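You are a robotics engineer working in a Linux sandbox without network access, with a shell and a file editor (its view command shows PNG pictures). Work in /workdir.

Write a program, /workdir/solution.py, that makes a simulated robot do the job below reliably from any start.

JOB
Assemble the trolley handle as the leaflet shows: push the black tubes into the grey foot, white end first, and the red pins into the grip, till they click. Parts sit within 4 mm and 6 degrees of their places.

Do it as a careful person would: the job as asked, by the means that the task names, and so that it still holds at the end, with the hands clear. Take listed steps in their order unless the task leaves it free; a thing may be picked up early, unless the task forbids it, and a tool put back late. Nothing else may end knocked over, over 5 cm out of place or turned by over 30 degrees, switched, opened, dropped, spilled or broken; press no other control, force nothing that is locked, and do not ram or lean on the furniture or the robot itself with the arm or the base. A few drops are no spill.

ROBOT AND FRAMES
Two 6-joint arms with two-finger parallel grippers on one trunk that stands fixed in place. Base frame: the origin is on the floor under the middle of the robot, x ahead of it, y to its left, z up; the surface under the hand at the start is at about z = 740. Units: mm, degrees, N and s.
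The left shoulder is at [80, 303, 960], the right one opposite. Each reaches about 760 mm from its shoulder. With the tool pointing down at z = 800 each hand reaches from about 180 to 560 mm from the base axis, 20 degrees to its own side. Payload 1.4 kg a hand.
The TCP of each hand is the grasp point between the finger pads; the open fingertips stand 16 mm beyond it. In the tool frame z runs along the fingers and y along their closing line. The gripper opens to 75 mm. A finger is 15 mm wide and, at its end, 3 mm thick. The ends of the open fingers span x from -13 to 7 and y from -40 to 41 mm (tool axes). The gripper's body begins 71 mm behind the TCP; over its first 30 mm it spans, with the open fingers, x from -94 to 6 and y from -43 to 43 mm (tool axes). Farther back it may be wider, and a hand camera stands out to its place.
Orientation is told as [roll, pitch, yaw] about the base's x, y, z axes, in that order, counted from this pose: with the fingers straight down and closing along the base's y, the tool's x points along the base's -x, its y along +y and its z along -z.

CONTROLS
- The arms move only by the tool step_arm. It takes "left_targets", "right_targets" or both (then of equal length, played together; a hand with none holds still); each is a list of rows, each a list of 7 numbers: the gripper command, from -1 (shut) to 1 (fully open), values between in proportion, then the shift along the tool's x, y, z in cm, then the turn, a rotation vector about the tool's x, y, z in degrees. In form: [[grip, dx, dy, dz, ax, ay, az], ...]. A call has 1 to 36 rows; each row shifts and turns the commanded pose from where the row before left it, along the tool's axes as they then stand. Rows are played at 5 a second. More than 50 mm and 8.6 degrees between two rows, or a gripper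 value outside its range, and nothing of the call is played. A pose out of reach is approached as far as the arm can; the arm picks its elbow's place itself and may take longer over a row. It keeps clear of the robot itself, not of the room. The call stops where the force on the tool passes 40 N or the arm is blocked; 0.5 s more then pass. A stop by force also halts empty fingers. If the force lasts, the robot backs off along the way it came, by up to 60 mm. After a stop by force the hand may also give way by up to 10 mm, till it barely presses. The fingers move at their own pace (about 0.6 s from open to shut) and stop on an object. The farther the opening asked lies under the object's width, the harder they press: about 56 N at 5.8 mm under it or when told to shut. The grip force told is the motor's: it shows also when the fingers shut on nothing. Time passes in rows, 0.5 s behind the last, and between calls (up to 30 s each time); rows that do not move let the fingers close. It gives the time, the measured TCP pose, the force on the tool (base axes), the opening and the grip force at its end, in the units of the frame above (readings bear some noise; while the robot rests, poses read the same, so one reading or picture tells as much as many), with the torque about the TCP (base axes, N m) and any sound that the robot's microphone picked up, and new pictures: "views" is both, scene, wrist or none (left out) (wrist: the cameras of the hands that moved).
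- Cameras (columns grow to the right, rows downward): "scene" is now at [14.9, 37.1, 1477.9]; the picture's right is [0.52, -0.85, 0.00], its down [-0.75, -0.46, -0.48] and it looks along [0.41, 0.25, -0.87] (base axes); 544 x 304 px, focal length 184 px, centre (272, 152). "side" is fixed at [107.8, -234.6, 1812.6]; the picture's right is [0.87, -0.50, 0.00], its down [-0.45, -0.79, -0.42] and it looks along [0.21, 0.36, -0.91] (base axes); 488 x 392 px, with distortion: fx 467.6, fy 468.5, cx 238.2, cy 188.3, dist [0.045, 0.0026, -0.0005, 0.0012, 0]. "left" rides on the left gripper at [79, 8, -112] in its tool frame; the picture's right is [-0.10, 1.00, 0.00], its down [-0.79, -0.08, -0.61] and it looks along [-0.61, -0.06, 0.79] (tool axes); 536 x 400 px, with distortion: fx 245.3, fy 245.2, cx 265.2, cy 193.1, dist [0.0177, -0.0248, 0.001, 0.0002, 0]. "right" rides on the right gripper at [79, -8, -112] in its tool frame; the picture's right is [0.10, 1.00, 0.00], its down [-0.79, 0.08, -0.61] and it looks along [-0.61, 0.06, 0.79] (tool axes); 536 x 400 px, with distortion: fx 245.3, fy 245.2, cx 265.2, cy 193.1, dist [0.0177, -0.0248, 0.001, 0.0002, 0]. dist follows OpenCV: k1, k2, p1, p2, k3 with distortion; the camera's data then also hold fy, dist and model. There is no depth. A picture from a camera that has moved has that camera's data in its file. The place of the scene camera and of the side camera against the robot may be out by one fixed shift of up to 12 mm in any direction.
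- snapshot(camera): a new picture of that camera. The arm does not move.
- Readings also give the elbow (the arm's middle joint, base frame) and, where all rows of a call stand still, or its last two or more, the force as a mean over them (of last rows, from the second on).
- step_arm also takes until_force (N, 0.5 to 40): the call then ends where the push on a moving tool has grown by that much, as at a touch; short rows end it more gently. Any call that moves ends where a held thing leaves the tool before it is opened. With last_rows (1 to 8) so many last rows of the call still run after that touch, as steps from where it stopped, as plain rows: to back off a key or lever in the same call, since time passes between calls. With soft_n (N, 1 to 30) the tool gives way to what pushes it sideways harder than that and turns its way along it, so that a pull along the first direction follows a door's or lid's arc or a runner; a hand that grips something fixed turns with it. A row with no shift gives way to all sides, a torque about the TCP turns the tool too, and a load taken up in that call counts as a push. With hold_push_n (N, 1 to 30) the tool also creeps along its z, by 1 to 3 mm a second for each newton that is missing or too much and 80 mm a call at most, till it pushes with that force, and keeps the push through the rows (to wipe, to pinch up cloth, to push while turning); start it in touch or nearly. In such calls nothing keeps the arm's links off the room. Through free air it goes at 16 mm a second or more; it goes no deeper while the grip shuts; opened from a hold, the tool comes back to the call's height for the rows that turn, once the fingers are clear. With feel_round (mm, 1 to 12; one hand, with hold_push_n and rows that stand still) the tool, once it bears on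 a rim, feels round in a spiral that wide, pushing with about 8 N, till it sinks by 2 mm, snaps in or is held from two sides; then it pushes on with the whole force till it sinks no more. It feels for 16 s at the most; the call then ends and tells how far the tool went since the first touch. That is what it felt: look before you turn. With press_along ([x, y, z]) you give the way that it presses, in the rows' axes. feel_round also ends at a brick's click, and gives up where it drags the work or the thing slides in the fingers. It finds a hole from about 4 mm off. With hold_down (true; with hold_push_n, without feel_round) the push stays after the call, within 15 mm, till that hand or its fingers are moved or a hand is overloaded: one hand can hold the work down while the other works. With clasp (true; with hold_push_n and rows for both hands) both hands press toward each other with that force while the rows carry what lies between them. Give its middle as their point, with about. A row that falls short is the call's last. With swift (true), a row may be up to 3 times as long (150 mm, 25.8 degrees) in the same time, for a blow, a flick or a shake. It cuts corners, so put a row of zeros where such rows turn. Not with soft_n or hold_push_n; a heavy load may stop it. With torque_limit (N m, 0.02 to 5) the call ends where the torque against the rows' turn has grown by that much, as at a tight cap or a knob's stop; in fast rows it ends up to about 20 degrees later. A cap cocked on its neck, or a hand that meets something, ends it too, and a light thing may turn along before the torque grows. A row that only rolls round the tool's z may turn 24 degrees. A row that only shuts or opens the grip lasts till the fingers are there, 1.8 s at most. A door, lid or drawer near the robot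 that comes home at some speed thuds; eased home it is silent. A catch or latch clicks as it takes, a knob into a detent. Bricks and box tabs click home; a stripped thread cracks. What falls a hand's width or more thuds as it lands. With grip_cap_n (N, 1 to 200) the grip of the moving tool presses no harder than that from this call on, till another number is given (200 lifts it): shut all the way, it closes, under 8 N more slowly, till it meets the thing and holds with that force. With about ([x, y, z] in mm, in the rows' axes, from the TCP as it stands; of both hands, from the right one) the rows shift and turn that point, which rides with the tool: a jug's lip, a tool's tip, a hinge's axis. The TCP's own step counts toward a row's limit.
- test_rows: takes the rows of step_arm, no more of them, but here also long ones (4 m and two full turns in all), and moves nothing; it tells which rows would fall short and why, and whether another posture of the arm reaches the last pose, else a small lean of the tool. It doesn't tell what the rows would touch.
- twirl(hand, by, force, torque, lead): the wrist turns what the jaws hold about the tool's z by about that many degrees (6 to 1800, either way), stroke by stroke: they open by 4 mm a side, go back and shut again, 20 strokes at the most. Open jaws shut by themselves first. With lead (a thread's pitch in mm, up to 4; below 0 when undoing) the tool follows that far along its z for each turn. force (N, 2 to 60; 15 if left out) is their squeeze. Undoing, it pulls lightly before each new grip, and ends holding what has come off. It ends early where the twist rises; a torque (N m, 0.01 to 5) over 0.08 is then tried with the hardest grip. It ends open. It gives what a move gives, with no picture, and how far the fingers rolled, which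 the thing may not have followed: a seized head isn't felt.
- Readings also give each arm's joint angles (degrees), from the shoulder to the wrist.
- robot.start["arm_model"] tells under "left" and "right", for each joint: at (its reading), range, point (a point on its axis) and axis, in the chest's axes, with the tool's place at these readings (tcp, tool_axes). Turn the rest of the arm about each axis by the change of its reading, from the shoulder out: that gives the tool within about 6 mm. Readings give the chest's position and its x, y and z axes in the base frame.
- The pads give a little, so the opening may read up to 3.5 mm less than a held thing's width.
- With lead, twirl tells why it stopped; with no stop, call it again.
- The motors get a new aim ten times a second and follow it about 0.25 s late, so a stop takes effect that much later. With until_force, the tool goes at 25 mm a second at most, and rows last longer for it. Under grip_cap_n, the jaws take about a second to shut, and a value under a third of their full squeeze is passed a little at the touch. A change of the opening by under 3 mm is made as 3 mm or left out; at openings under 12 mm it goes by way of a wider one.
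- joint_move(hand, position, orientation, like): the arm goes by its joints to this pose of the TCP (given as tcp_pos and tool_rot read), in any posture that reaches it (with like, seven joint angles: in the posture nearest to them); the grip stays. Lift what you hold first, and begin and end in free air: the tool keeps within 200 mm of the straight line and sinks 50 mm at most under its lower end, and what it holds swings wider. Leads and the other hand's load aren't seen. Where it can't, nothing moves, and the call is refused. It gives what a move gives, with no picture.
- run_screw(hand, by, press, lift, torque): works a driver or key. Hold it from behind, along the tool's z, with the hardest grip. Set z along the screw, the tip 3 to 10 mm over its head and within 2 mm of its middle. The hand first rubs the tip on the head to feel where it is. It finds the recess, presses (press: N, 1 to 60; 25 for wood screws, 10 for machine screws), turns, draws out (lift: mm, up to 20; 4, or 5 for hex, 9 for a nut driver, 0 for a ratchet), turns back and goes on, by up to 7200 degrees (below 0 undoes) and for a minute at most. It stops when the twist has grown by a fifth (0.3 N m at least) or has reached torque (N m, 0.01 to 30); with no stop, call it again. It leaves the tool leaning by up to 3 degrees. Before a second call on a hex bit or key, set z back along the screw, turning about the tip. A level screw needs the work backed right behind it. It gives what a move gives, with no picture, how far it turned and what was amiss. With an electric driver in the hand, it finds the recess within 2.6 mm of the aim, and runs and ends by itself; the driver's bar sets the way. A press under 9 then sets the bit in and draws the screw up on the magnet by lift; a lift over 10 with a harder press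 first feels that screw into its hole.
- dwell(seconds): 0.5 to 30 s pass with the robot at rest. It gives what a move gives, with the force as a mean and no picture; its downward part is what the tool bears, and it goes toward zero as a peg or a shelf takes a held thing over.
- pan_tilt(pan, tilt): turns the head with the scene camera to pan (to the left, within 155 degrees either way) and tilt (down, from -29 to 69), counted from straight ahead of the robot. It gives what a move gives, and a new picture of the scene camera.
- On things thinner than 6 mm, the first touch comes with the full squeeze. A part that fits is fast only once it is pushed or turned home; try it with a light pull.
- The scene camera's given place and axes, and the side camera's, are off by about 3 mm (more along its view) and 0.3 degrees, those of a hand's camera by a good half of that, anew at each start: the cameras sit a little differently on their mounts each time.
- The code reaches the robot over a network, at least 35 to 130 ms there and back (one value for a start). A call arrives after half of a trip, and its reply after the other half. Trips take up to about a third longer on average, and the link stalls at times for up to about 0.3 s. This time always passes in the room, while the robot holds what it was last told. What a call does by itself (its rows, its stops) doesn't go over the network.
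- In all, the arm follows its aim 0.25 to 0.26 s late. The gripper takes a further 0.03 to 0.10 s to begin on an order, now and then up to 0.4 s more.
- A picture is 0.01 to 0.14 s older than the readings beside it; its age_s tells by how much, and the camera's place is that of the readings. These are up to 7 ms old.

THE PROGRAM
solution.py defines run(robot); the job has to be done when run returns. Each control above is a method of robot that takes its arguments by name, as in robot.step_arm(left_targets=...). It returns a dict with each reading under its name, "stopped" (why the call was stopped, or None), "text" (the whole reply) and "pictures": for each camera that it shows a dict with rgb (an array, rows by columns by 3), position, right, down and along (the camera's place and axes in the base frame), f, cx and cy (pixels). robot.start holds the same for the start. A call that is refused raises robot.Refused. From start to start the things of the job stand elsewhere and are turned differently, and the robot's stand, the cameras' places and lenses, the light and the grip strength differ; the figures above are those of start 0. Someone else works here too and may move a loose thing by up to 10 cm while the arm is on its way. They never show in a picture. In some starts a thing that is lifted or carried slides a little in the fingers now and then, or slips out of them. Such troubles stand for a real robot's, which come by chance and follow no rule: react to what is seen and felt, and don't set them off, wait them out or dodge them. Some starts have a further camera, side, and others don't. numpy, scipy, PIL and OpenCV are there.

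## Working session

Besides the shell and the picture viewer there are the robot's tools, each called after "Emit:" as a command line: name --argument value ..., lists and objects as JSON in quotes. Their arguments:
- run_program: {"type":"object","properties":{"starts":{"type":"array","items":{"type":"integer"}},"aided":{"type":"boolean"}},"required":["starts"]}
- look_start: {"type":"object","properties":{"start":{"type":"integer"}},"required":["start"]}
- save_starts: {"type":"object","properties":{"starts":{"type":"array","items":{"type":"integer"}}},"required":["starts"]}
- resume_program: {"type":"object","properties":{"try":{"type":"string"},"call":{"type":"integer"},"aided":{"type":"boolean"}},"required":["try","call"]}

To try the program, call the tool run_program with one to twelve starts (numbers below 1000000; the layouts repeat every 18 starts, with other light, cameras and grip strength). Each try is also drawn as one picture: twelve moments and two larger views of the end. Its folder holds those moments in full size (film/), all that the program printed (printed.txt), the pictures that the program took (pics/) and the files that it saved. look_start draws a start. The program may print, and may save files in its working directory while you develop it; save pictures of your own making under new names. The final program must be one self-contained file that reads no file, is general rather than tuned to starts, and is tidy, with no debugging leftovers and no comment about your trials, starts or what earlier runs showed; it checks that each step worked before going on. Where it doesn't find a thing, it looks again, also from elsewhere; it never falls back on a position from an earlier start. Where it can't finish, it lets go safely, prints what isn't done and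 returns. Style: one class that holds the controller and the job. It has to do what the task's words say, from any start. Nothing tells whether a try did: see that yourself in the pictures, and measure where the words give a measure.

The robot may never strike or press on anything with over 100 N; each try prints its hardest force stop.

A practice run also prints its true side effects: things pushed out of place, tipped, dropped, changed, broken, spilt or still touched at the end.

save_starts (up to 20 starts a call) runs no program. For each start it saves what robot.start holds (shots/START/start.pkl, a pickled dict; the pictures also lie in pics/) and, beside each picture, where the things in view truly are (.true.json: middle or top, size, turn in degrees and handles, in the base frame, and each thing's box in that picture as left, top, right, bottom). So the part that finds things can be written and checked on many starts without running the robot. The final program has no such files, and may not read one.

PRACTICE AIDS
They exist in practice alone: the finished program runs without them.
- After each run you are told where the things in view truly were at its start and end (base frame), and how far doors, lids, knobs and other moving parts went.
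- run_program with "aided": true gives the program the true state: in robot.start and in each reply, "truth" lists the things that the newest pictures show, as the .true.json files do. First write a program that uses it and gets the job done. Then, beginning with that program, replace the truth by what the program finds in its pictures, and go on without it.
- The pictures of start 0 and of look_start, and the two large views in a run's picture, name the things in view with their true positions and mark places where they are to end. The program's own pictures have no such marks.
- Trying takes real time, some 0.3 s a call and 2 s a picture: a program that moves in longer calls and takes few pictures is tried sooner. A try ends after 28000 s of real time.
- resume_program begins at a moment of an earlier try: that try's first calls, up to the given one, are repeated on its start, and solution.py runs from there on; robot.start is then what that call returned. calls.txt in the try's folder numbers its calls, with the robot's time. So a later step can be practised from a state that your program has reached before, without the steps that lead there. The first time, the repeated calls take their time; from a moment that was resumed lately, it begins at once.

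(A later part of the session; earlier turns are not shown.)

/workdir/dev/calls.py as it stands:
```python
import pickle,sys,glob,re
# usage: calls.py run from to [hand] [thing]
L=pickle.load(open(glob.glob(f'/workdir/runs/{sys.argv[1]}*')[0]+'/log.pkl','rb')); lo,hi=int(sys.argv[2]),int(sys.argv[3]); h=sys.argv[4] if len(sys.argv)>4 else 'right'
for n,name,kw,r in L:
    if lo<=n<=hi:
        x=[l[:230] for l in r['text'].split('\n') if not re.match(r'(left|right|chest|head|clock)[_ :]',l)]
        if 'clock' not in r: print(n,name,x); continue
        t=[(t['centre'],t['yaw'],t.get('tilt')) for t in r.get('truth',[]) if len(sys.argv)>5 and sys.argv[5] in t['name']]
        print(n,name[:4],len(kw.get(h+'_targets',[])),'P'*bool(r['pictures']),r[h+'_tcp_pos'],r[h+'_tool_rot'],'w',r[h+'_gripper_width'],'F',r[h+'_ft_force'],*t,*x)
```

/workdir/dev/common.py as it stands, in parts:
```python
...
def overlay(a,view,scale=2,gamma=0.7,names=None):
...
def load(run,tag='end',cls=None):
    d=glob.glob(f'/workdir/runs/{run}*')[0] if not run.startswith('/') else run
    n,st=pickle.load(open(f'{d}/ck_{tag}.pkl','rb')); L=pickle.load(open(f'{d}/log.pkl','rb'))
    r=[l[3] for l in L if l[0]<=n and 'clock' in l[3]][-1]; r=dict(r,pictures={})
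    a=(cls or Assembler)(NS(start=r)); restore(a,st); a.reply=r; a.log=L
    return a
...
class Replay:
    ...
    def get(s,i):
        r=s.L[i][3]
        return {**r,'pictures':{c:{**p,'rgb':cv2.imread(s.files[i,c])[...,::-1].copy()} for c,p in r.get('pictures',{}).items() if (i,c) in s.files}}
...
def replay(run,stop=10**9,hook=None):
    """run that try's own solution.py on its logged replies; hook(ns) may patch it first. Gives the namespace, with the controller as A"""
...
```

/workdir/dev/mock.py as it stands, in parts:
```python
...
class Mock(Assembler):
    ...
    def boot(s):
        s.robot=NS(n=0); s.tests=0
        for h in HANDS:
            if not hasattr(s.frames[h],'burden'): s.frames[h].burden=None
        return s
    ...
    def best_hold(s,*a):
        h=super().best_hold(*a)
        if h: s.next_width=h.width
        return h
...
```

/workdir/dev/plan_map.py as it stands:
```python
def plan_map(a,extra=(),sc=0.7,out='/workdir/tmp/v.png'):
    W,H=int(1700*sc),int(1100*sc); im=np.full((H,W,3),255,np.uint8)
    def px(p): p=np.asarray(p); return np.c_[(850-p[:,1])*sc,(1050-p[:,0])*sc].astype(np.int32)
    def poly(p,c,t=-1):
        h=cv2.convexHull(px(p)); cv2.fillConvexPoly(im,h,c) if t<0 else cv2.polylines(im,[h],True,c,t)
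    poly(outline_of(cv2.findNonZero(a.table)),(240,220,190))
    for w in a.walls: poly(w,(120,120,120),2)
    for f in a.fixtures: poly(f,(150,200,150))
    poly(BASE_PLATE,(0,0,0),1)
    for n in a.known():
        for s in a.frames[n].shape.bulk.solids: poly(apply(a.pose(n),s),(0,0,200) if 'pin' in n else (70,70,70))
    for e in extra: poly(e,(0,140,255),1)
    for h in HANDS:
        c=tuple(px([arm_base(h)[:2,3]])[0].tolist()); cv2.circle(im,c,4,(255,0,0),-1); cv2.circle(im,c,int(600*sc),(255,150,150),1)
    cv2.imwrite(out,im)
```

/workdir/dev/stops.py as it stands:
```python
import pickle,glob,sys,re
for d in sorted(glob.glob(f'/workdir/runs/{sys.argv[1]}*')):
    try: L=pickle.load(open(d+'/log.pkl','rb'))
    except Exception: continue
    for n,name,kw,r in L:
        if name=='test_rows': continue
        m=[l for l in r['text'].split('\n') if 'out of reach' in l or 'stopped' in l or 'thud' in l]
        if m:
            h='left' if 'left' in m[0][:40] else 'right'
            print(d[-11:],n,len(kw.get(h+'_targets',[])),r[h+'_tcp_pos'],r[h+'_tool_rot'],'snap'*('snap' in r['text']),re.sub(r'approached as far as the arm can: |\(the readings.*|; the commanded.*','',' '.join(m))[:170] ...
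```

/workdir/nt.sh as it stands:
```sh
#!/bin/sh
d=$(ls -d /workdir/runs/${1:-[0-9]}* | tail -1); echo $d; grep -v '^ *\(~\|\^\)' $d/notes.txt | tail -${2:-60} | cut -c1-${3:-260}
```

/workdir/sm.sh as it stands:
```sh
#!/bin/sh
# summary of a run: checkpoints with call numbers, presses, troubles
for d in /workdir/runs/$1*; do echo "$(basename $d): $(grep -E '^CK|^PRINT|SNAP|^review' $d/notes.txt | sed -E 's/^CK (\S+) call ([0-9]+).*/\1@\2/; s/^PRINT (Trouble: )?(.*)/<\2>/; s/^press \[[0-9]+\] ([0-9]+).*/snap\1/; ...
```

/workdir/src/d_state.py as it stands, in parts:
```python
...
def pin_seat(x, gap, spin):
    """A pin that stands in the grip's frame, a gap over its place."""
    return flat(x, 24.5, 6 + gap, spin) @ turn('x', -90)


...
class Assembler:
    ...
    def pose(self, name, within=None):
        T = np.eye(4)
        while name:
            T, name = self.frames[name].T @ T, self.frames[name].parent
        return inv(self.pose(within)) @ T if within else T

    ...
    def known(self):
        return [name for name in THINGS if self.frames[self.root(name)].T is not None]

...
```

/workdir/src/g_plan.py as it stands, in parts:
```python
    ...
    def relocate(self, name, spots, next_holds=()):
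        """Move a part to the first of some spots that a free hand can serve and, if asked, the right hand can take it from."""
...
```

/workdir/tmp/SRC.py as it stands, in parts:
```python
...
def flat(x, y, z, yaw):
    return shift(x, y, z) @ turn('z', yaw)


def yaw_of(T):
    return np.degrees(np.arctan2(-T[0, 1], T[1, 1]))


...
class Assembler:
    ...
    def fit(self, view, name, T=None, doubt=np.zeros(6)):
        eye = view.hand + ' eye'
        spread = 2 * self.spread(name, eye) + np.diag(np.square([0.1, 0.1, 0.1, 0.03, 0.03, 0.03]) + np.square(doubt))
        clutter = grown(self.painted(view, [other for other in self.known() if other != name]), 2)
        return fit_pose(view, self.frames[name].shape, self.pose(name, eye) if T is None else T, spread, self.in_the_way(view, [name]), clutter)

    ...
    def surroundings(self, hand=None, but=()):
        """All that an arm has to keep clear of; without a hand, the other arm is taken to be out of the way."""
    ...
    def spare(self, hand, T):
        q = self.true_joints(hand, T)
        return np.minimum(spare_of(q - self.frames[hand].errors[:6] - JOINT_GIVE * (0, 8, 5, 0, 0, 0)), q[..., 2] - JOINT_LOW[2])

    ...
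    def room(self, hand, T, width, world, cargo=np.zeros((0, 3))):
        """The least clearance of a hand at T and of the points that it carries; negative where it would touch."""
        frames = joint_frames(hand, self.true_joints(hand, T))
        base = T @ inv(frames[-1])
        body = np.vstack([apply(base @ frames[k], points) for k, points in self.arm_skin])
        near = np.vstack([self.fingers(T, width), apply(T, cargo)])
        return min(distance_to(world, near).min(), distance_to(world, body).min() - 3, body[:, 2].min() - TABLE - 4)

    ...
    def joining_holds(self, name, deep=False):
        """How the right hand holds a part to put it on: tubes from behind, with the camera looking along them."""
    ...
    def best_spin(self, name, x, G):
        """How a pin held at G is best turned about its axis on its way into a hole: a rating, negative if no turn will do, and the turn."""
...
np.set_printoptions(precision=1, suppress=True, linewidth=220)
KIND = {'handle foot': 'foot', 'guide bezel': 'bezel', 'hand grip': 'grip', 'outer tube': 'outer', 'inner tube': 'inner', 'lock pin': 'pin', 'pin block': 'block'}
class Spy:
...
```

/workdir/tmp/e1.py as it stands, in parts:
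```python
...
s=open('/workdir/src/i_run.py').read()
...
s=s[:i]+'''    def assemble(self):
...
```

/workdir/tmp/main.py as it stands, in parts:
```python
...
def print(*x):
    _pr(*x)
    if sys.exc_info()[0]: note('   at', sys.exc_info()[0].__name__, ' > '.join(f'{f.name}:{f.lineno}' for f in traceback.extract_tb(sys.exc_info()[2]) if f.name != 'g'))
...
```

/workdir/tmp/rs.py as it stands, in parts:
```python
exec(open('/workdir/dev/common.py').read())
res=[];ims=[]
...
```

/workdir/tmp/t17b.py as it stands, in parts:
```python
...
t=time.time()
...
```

```bash
cd /workdir; ./sm.sh 038 | cut -c1-420; ./nt.sh 038_start113 900 170 | grep -vE '^ *(true|shove|press)' | grep -vE 'release|engage|slide|push_home' | head -90
```

```text
038_start108: survey@39 foot@59 snap23 0outer@150 snap18 1outer@284 rbe0.2 2bezel@347 rin0.8 3inner@433 rin-0.1 4inner@507 rgr-0.2 5grip@553 snap13 6pin@618 snap13 7pin@677 rbe0.1 rgr-0.5 rpi-0.2 rpi-0.8 inspect@689 <DONE> end@691 
038_start109: survey@39 foot@80 snap23 0outer@207 snap18 1outer@324 rbe2.3 2bezel@391 rin1.2 3inner@450 rin1.3 4inner@525 rgr-0.4 5grip@576 snap13 6pin@644 <stopped in row 8 (right hand): the force on the tool passed its limit at 40 N (the readings are from after the stop); the commanded pose is now the m rpi-1.2 7pin@723 rbe0.2 rgr-0.6 rpi-1.4 rpi-1.0 inspect@735 <DONE> end@737 
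038_start110: survey@39 foot@100 snap18 0outer@171 snap18 1outer@274 rbe0.5 2bezel@349 rin0.9 3inner@407 rin0.1 4inner@471 rgr-0.7 5grip@544 snap13 6pin@617 snap18 7pin@705 rbe-0.4 rgr-0.8 rpi-0.9 rpi0.8 inspect@717 <DONE> end@719 
038_start111: survey@39 foot@61 snap23 0outer@159 snap18 1outer@238 rbe2.4 2bezel@302 rin2.4 3inner@364 <stopped in row 5 (right hand): the held thing left the tool; the commanded pose is now the measured one> rin1.4 4inner@451 rgr0.3 5grip@534 snap13 6pin@597 snap13 7pin@674 rbe0.7 rgr0.1 rpi1.0 rpi-1.0 inspect@686 <DONE> end@688 
038_start112: survey@39 foot@98 snap18 0outer@163 snap18 1outer@273 rbe0.9 2bezel@400 rin1.9 3inner@464 rin0.8 4inner@545 rgr-0.2 5grip@614 snap13 6pin@691 <the pin 1 has moved> snap18 7pin@795 rbe-0.3 rgr-0.4 rpi-1.2 rpi0.9 inspect@807 <DONE> end@809 
038_start113: survey@39 foot@117 snap18 0outer@195 snap23 1outer@289 rbe2.0 2bezel@389 rin1.3 3inner@448 rin0.8 4inner@532 rgr-0.1 5grip@603 <stopped in row 4 (left hand): the force on the tool passed its limit at 40 N (the readings are from after the stop); the commanded pose is now the me <cannot get the pin 1 into the right hand> <cannot get the pin 1 into the right hand> <cannot get the pin 1 into the right hand>
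038_start114: survey@39 foot@78 snap18 0outer@150 snap18 1outer@264 rbe2.5 <the bezel is not home> rbe2.4 2bezel@349 rin1.7 3inner@405 rin2.2 4inner@464 rgr1.4 5grip@516 snap18 6pin@612 snap13 7pin@679 rbe1.7 rgr0.4 rpi-0.3 rpi-0.2 inspect@691 <DONE> end@693 
038_start115: survey@44 foot@64 snap18 0outer@159 snap23 1outer@368 rbe0.6 2bezel@467 rin1.3 3inner@536 <the inner 2 has moved> <the inner 2 has moved> <the inner 2 is not where it was> <the jaws did not close on the inner 2> <out of reach> <out of reach> <out of reach> <out of reach> <EXC Trouble('gave up') drive:2012 > body:2054 > must:2043> end@2716 
038_start116: survey@39 foot@77 snap18 0outer@150 <the outer 2 has moved> snap27 1outer@266 rbe0.7 2bezel@329 rin0.7 3inner@415 rin-0.3 4inner@542 rgr0.8 5grip@595 snap18 6pin@728 snap18 7pin@787 rbe0.5 rgr-0.1 rpi1.0 rpi-0.0 inspect@799 <DONE> end@801 
038_start117: survey@37 foot@78 snap23 0outer@166 snap18 1outer@238 rbe1.7 2bezel@328 rin2.2 3inner@386 rin1.8 4inner@463 rgr0.8 5grip@530 snap13 6pin@613 snap18 7pin@677 rbe1.7 rgr-0.4 rpi-0.7 rpi-0.4 inspect@689 <DONE> end@691 
038_start118: survey@47 foot@140 snap18 0outer@432 snap18 1outer@570 rbe0.3 2bezel@645 rin1.0 3inner@1004 rin0.8 4inner@1082 rgr-0.9 5grip@1128 snap13 6pin@1321 snap18 7pin@1420 rbe0.5 rgr-1.1 rpi-0.7 rpi0.1 inspect@1432 <DONE> end@1434 
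038_start119: survey@39 foot@77 snap23 0outer@147 snap18 1outer@243 <stopped in row 7 (right hand): the held thing left the tool; the commanded pose is now the measured one> rbe1.7 2bezel@322 rin1.1 3inner@391 rin0.1 4inner@475 <stopped in row 7 (right hand): the held thing left the tool; the commanded pose is now the measured one> rgr-0.3 5grip@538 snap13 6pin@624 snap13 7pin@679 rbe0.1 rgr-1.4 rpi-0.2 rpi-0.6 inspe
/workdir/runs/038_start113
[0 0s] survey
[0 0s] overview
[39 78s] search
CK survey call 39 t 77.7
[79 87s] shift_part left outer 2
[79 87s] grasp left outer 2
[99 117s] shift_part left foot
[99 117s] grasp left foot
site [390. 315. 753.] -0.0
CK foot call 117 t 145.0
[117 145s] join outer 1 -65.0
[117 145s] shift_part right inner 1
[119 149s] grasp right inner 1
[137 178s] fetch outer 1
[139 180s] grasp right outer 1
[156 203s] grasp left foot
[180 241s] snap_home outer 1 -65.0
CK 0outer call 195 t 267.5
[195 268s] join outer 2 65.0
[195 268s] fetch outer 2
[195 268s] shift_part left outer 2
[197 275s] grasp left outer 2
[217 308s] grasp right outer 2
[230 327s] grasp left foot
[259 370s] snap_home outer 2 65.0
CK 1outer call 289 t 416.7
[289 417s] join bezel 0
[305 423s] shift_part left pin 1
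[305 423s] grasp left pin 1
[327 454s] fetch bezel
[329 456s] shift_part left bezel
[329 456s] grasp left bezel
[349 489s] grasp right bezel
[361 507s] grasp left foot
review bezel 2.0
CK 2bezel call 389 t 551.5
[389 552s] join inner 2 -65.0
[389 552s] fetch inner 2
[393 556s] grasp right inner 2
[406 574s] grasp left foot
[427 612s] grasp right inner 2
review inner 2 1.3
CK 3inner call 448 t 653.7
[448 654s] join inner 1 65.0
[454 658s] shift_part right pin 2
[454 658s] grasp right pin 2
[473 686s] fetch inner 1
[473 686s] grasp right inner 1
[485 702s] grasp left foot
[511 746s] grasp right inner 1
review inner 1 0.8
CK 4inner call 532 t 785.3
[532 785s] join grip 0
[532 785s] fetch grip
[532 785s] shift_part right grip
[534 789s] grasp right grip
[553 827s] grasp right grip
[565 844s] grasp left foot
review grip -0.1
CK 5grip call 603 t 901.8
[603 902s] join pin 1 65.0
[603 902s] fetch pin 1
[603 902s] shift_part left pin 1
[605 908s] grasp left pin 1
[629 940s] shift_part left pin 1
[629 940s] grasp left pin 1
[650 968s] shift_part left pin 1
[650 968s] grasp left pin 1
[673 998s] shift_part left pin 1
[673 998s] grasp left pin 1
[691 1023s] shift_part left pin 1
[691 1023s] grasp left pin 1
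PRINT Trouble: stopped in row 4 (left hand): the force on the tool passed its limit at 40 N (the readings are from after the stop); the commanded pose is now the measured
   at Trouble attempt:1914 > fit_next:1933 > join:1884 > enter_pin:1864 > fetch:1649 > relocate:1526 > shift_part:1452 > lay_down:1459 > move:1126 > follow:1113 > send:10
[705 1043s] recover
[714 1054s] set_command left
[715 1056s] search
[715 1056s] join pin 1 65.0
[715 1056s] fetch pin 1
[715 1056s] shift_part left pin 1
[715 1056s] grasp left pin 1
[737 1085s] shift_part left pin 1
[737 1085s] grasp left pin 1
[759 1114s] shift_part left pin 1
[759 1114s] grasp left pin 1
[782 1143s] shift_part left pin 1
[782 1143s] grasp left pin 1
[804 1172s] shift_part left pin 1
[804 1172s] grasp left pin 1
```

View /workdir/runs/038_start113/film.png

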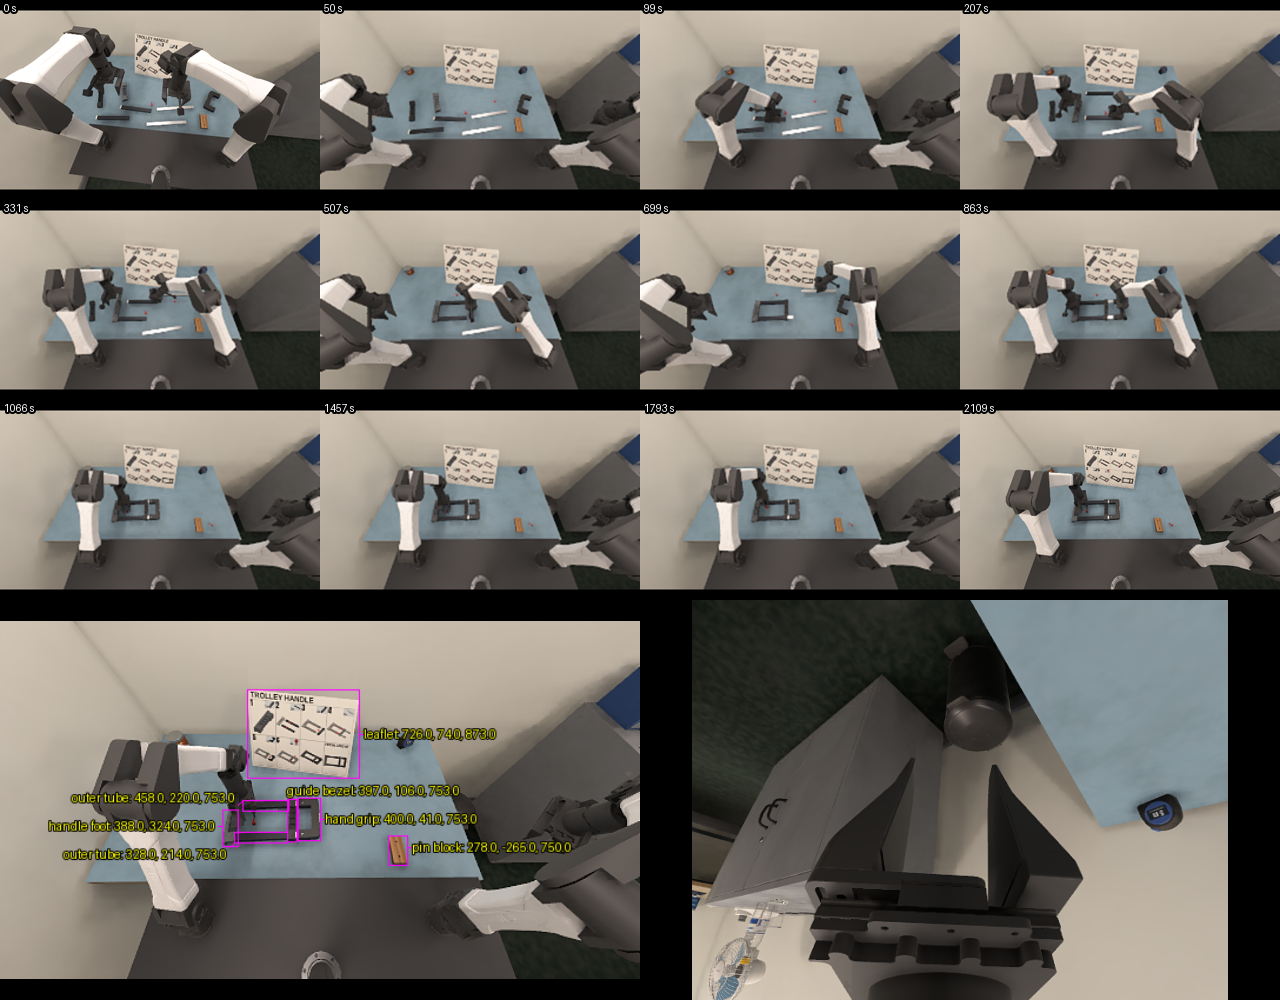

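```bash
cd /workdir && cat > tmp/t.py <<'E'
exec(open('/workdir/dev/mock.py').read()); exec(open('/workdir/dev/plan_map.py').read())
a=load('038_start113','5grip',Mock).boot(); self=a
for n in a.known(): print(n,a.pose(n)[:3,3],round(yaw_of(a.pose(n))),a.frames[n].line,a.frames[n].parent)
name='pin 1'
for x in (65,-65):
  for hold in a.joining_holds(name):
    print(x,hold.G[:3,2], a.best_spin(name,x,hold.G))
    world=a.surroundings(None,[name]); o=[]
    for spin in range(0,360,10):
        tools = self.pose('grip') @ np.array([pin_seat(x, gap, spin) for gap in (8, 30, 55)]) @ hold.G
        sp=self.spare('right', tools).min()
        if sp>0: o.append((spin,int(sp),int(min(self.room('right', T, 13, world) for T in tools))))
    print(o)
plan_map(a,sc=0.5)
E
python3 tmp/t.py
```

```text
foot [387.9 322.  753. ] 3 None None
outer 1 [327.6 211.8 753. ] 2 -65.0 foot
outer 2 [457.7 217.3 753.1] 3 65.0 foot
bezel [397.4 103.9 753.1] 3 0 foot
inner 1 [459.  187.1 752.9] 3 65.0 foot
inner 2 [329.2 180.4 752.9] 3 -65.0 foot
grip [400.8  40.1 752.9] 2 0 foot
pin 1 [540.9 192.  745.6] -47 None None
pin 2 [ 284.7 -355.2  745.7] -45 None None
block [ 280.3 -268.5  750. ] 0 None None
65 [ 0.   0.7 -0.7] (np.float64(7.314369429710538), 200)
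[(60, 17, 0), (70, 3, 0), (190, 1, 4), (200, 15, 4)]
65 [ 0.   0.6 -0.8] (np.float64(9.8729248046875), 180)
[(60, 24, -3), (70, 32, -6), (80, 37, -5), (90, 44, -2), (100, 50, -6), (110, 52, -3), (120, 55, -6), (130, 56, 3), (140, 57, 3), (150, 60, 3), (160, 50, 3), (170, 42, 3), (180, 35, 3), (190, 29, 3), (200, 23, 3)]
-65 [ 0.   0.7 -0.7] (np.float64(8.092195952392439), 210)
[(50, 5, -4), (60, 21, -18), (70, 22, -21), (80, 8, -21), (200, 5, 4), (210, 19, 4), (220, 22, 0), (230, 5, 0)]
-65 [ 0.   0.6 -0.8] (np.float64(9.8729248046875), 190)
[(60, 11, 3), (70, 28, 2), (80, 30, 0), (90, 33, -1), (100, 35, -6), (110, 37, -6), (120, 39, -1), (130, 36, 3), (140, 35, 3), (150, 36, 3), (160, 38, 3), (170, 42, 3), (180, 41, 3), (190, 34, 3), (200, 28, 3), (210, 26, 3), (220, 14, 3)]
```

View /workdir/tmp/v.png

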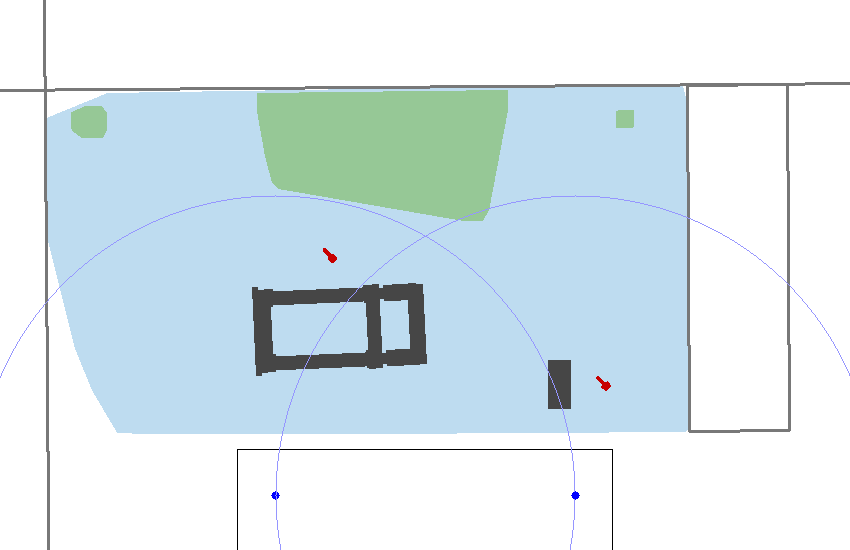

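```bash
cd /workdir && cat > tmp/t.py <<'E'
exec(open('/workdir/dev/mock.py').read())
for tag in ('5grip','end'):
    a=load('038_start113',tag,Mock).boot(); self=a; name='pin 1'; x=65
    T, holds = self.pose(name), self.joining_holds(name)
    for hold in holds: hold.cost = 14 - self.best_spin(name, x, hold.G)[0]
    print(T[:3,3],yaw_of(T), a.best_hold('right',holds,T,a.surroundings(None,[name])))
    spots=a.spots(name,flat(T[0, 3], T[1, 3], 0, -70),())
    print(len(spots)); s=spots[self.spare('right', spots[:, None] @ np.array([hold.over for hold in holds])).max(1) > 8]; print(len(s))
    world=a.surroundings(None,[name])
    ok=[k for k in range(600) if a.best_hold('right',holds,s[k],world)]
    print([(k,s[k][:2,3].round().tolist(),round(yaw_of(s[k]))) for k in ok[:8]],len(ok))
    a.shift_part=lambda hand,name,hold,T: print('shift',hand,T[:3,3],yaw_of(T))
    print(a.relocate(name,spots,holds))
E
python3 tmp/t.py; grep -c shift_part runs/038_start113/notes.txt; python3 - <<'E'
import pickle
L=pickle.load(open('/workdir/runs/038_start113/log.pkl','rb')); last=None
for n,name,kw,r in L:
    if n>600 and name=='step_arm' and kw.get('views')=='wrist' and r['left_gripper_width']>20:
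        p=[(t['centre'][:2],t['yaw']) for t in r['truth'] if t['name']=='lock pin' and t['centre'][1]>0]
        if p and p!=last and n<900: print(n,p,end='; '); last=p
E
```

```text
[540.9 192.  745.6] -47.16189041722762 None
9104
2216
[(4, [398.0, 220.0], -70), (5, [391.0, 164.0], -70), (6, [389.0, 243.0], -70), (9, [517.0, 183.0], -40), (12, [398.0, 220.0], -85), (13, [398.0, 220.0], -55), (14, [391.0, 164.0], -85), (15, [391.0, 164.0], -55)] 264
shift left [397.8 219.7 747.5] -70.0
True
[391.8 249.8 745.2] -70.31824423686673 None
8452
1567
[(0, [392.0, 250.0], -70), (1, [392.0, 250.0], -55), (2, [394.0, 171.0], -70), (3, [392.0, 250.0], -40), (4, [400.0, 226.0], -70), (9, [394.0, 171.0], -55), (10, [394.0, 171.0], -85), (11, [385.0, 194.0], -70)] 214
shift left [391.8 249.8 747.5] -70.0
True
49
603 [([539.0, 192.0], 4.0)]; 629 [([401.0, 220.0], -36.0)]; 650 [([401.0, 221.0], 15.0)]; 673 [([405.0, 216.0], -54.0)]; 691 [([402.0, 213.0], -76.0)]; 714 [([389.0, 247.0], -85.0)]; 737 [([389.0, 249.0], -81.0)]; 759 [([390.0, 248.0], -75.0)]; 782 [([393.0, 246.0], -76.0)]; 804 [([389.0, 248.0], -76.0)]; 826 [([389.0, 246.0], -76.0)]; 852 [([389.0, 246.0], -77.0)]; 875 [([391.0, 246.0], -76.0)]; 898 [([390.0, 246.0], -78.0)]; 
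```

```bash
cd /workdir && ./nt.sh 038_start115 900 230 | grep -vE '^ *(true|shove|press)' | sed -n '/CK 3inner/,$p' | head -80; python3 dev/stops.py 038_start115 | cut -c1-260 | head -12
```

```text
CK 3inner call 536 t 691.4
[536 691s] join inner 2 65.0
[536 691s] fetch inner 2
[743 717s] shift_part right inner 2
[743 717s] grasp right inner 2
PRINT Trouble: the inner 2 has moved
   at Trouble attempt:1914 > fit_next:1933 > join:1884 > enter:1840 > fetch:1649 > relocate:1526 > shift_part:1450 > grasp:1348 > close_on:1372
[751 745s] recover
[751 745s] release right
[753 749s] search
[757 758s] join inner 2 65.0
[757 758s] fetch inner 2
[964 780s] shift_part right inner 2
[964 780s] grasp right inner 2
PRINT Trouble: the inner 2 has moved
   at Trouble attempt:1914 > fit_next:1933 > join:1884 > enter:1840 > fetch:1649 > relocate:1526 > shift_part:1450 > grasp:1348 > close_on:1372
[972 808s] recover
[972 808s] release right
[974 812s] search
[978 819s] join inner 2 65.0
[978 819s] fetch inner 2
[1186 842s] shift_part right inner 2
[1186 842s] grasp right inner 2
PRINT Trouble: the inner 2 is not where it was
   at Trouble attempt:1914 > fit_next:1933 > join:1884 > enter:1840 > fetch:1649 > relocate:1526 > shift_part:1450 > grasp:1347 > come_over:1361
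[1192 867s] recover
[1192 867s] release right
[1194 871s] search
[1198 878s] join inner 2 65.0
[1198 878s] fetch inner 2
[1407 901s] shift_part right inner 2
[1407 901s] grasp right inner 2
PRINT Trouble: the jaws did not close on the inner 2
   at Trouble attempt:1914 > fit_next:1933 > join:1884 > enter:1840 > fetch:1649 > relocate:1526 > shift_part:1450 > grasp:1348 > close_on:1382
[1422 939s] recover
[1422 939s] release right
[1424 942s] search
[1427 950s] overview
[1448 984s] join inner 2 65.0
[1448 984s] fetch inner 2
PRINT Trouble: out of reach
   at Trouble attempt:1914 > fit_next:1933 > join:1884 > enter:1840 > fetch:1649 > drag:1556 > move:1126 > follow:1113 > send:1067 > step:1087
[1757 1059s] recover
[1757 1059s] release right
[1759 1063s] set_command right
[1760 1064s] search
[1760 1064s] join inner 2 65.0
[1760 1064s] fetch inner 2
PRINT Trouble: out of reach
   at Trouble attempt:1914 > fit_next:1933 > join:1884 > enter:1840 > fetch:1649 > drag:1556 > move:1126 > follow:1113 > send:1067 > step:1087
[2069 1140s] recover
[2069 1140s] release right
[2071 1144s] set_command right
[2072 1145s] search
[2072 1145s] join inner 2 65.0
[2072 1145s] fetch inner 2
PRINT Trouble: out of reach
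   at Trouble attempt:1914 > fit_next:1933 > join:1884 > enter:1840 > fetch:1649 > drag:1556 > move:1126 > follow:1113 > send:1067 > step:1087
[2383 1222s] recover
[2383 1222s] release right
[2385 1226s] set_command right
[2386 1226s] search
[2389 1232s] overview
[2409 1265s] join inner 2 65.0
[2409 1265s] fetch inner 2
PRINT Trouble: out of reach
   at Trouble attempt:1914 > fit_next:1933 > join:1884 > enter:1840 > fetch:1649 > drag:1556 > move:1126 > follow:1113 > send:1067 > step:1087
PRINT EXC Trouble('gave up') drive:2012 > body:2054 > must:2043
   at Trouble drive:2012 > body:2054 > must:2043
cpu 197
CK end call 2716 t 1336.2
38_start115 1757 7 [180.8, -122.7, 792.7] [13.5, 0.1, 92.7]  right hand out of reach, row 2 (row 2: the arm would meet the robot's body; short by 3.0 mm and 0.0 degrees)
38_start115 2069 7 [180.6, -123.1, 792.8] [13.7, 0.3, 92.5]  right hand out of reach, row 2 (row 2: the arm would meet the robot's body; short by 4.0 mm and 0.0 degrees)
38_start115 2383 7 [180.2, -122.7, 794.2] [13.6, 0.2, 92.4]  right hand out of reach, row 1 (row 1: the arm would meet the robot's body; short by 3.0 mm and 1.0 degrees)
38_start115 2716 7 [180.5, -119.2, 793.9] [13.5, -0.2, 92.4]  right hand out of reach, row 2 (row 2: the arm would meet the robot's body; short by 5.0 mm and 0.0 degrees)
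```

```bash
cd /workdir && python3 dev/calls.py 038_start115 742 752 right | cut -c1-200;  python3 dev/calls.py 038_start115 1408 1423 right | cut -c1-200; python3 dev/calls.py 038_start115 1750 1758 right | cut -c1-200; cat > tmp/t.py <<'E'
exec(open('/workdir/dev/common.py').read())
ims=[]
def hook(ns):
    ns.update(print=lambda *a:None)
    look=ns['Assembler'].look
    def lk(a,hand,first=()):
        before=a.pose('inner 2') if a.frames['inner 2'].T is not None else None
        v=look(a,hand,first)
        if a.robot.n>700:
            T=a.pose('inner 2'); f=a.fit(v,'inner 2')
            print(a.robot.n,hand,before[:3,3],T[:3,3],round(yaw_of(T),1),a.frames['inner 2'].seen==v.clock,f and (round(f.seen),round(f.agreement,2),round(f.ends,2)),[t['centre'] for t in a.reply['truth'] if t['name']=='inner tube'])
            ims.append(overlay(a,v,1.1))
        return v
    ns['Assembler'].look=lk
ns=replay('038_start115',760,hook)
cv2.imwrite('/workdir/tmp/v.png',np.hstack(ims[:3]))
E
python3 tmp/t.py
```

```text
742 test_rows ['every row is in reach']
743 test_rows ['every row is in reach']
744 test_rows ['every row is in reach']
745 test_rows ['every row is in reach']
746 step 6  [317.8, -547.1, 961.7] [-3.3, -20.3, -39.4] w 49.6 F [-1.7, 1.1, -1.0]
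747 step 29  [323.0, -134.3, 790.4] [16.5, -27.8, 94.3] w 49.6 F [-1.2, -0.3, 0.2]
748 step 5  [248.7, -134.9, 790.2] [16.3, -27.8, 94.2] w 49.6 F [1.6, -0.2, -0.4]
749 step 1 P [248.8, -134.9, 790.2] [16.3, -27.9, 94.2] w 49.6 F [1.7, -0.3, -1.4]
750 step 6  [211.6, -141.1, 776.4] [16.3, -27.7, 94.2] w 42.4 F [0.8, -0.8, -0.6]
751 step 1 P [211.5, -141.1, 776.4] [16.3, -27.7, 94.2] w 42.4 F [1.3, 0.7, -0.2]
752 step 3  [211.2, -141.5, 776.6] [16.4, -27.7, 94.2] w 42.4 F [1.1, 0.1, -1.6]
1408 test_rows ['every row is in reach']
1409 test_rows ['every row is in reach']
1410 step 6  [317.7, -547.8, 962.5] [-3.3, -20.6, -39.2] w 50.4 F [-1.0, 0.0, -1.0]
1411 step 30  [321.7, -101.7, 774.9] [23.1, -27.2, 91.1] w 50.4 F [-1.4, -1.4, -0.6]
1412 step 5  [255.1, -102.2, 775.7] [22.7, -27.1, 91.4] w 50.4 F [0.7, 0.1, -1.0]
1413 step 1 P [255.1, -102.2, 775.7] [22.7, -27.1, 91.4] w 50.4 F [0.2, -0.1, -0.8]
1414 step 7  [208.1, -110.4, 776.2] [22.8, -27.4, 91.0] w 43.3 F [1.3, 0.8, -0.1]
1415 step 1 P [208.0, -110.4, 776.1] [22.8, -27.4, 91.0] w 43.3 F [1.3, 0.0, -0.1]
1416 step 5  [202.7, -108.4, 763.2] [22.6, -27.4, 90.7] w 43.3 F [2.7, -2.3, 6.5]
1417 step 2  [202.7, -108.4, 763.1] [22.6, -27.4, 90.8] w 43.0 F [2.3, -1.8, 8.4]
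1418 step 2  [202.7, -108.3, 763.0] [22.5, -27.4, 90.8] w 43.0 F [3.0, -2.7, 10.3]
1419 step 2  [202.6, -108.3, 763.0] [22.5, -27.5, 90.8] w 43.0 F [2.6, -2.8, 11.4]
1420 step 2  [202.5, -108.4, 763.0] [22.5, -27.5, 90.9] w 43.0 F [4.0, -3.1, 11.1]
1421 step 3  [202.1, -109.0, 763.6] [22.3, -27.7, 91.0] w 43.3 F [2.0, -0.9, 2.1]
1422 step 2  [199.9, -107.0, 765.9] [22.8, -28.4, 91.2] w 0.0 F [0.1, -0.9, 1.8]
1423 step 3  [195.3, -107.9, 764.9] [23.2, -28.5, 91.4] w 0.0 F [0.2, -0.2, 0.6]
1750 step 2  [206.6, -547.4, 963.3] [-3.2, -19.6, -39.6] w 0.0 F [-0.6, -0.2, -0.9]
1751 test_rows ['every row is in reach']
1752 test_rows ['every row is in reach']
1753 step 6  [318.3, -546.6, 963.0] [-3.3, -20.2, -39.3] w 0.0 F [-1.4, 0.1, -0.8]
1754 step 29  [324.5, -124.5, 794.3] [13.9, 0.8, 92.4] w 0.0 F [-1.9, -0.8, 0.2]
1755 step 8  [181.1, -122.5, 794.6] [13.6, 0.3, 92.7] w 0.0 F [0.3, 0.0, -0.8]
1756 step 1 P [181.1, -122.6, 794.6] [13.6, 0.3, 92.7] w 0.0 F [1.8, 0.8, 0.7]
1757 step 7  [180.8, -122.7, 792.7] [13.5, 0.1, 92.7] w 0.0 F [-0.2, 0.9, 0.9]
1758 step 3  [180.7, -122.8, 792.7] [13.5, 0.1, 92.7] w 0.0 F [-0.1, 0.1, -0.2]
749 right [192.9 -22.4 746.5] [192.9 -22.4 746.6] 10.2 True (491, np.float64(0.97), np.float64(0.67)) [[182.0, -19.0, 747.0], [324.0, 185.0, 753.0]]
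751 right [192.9 -22.4 746.6] [192.9 -22.4 746.6] 10.2 False (483, np.float64(0.9), np.float64(0.13)) [[182.0, -19.0, 747.0], [324.0, 185.0, 753.0]]
757 right [192.9 -22.4 746.6] [192.9 -22.3 746.6] 10.2 True (1061, np.float64(0.87), np.float64(0.33)) [[182.0, -19.0, 747.0], [324.0, 185.0, 753.0]]
```

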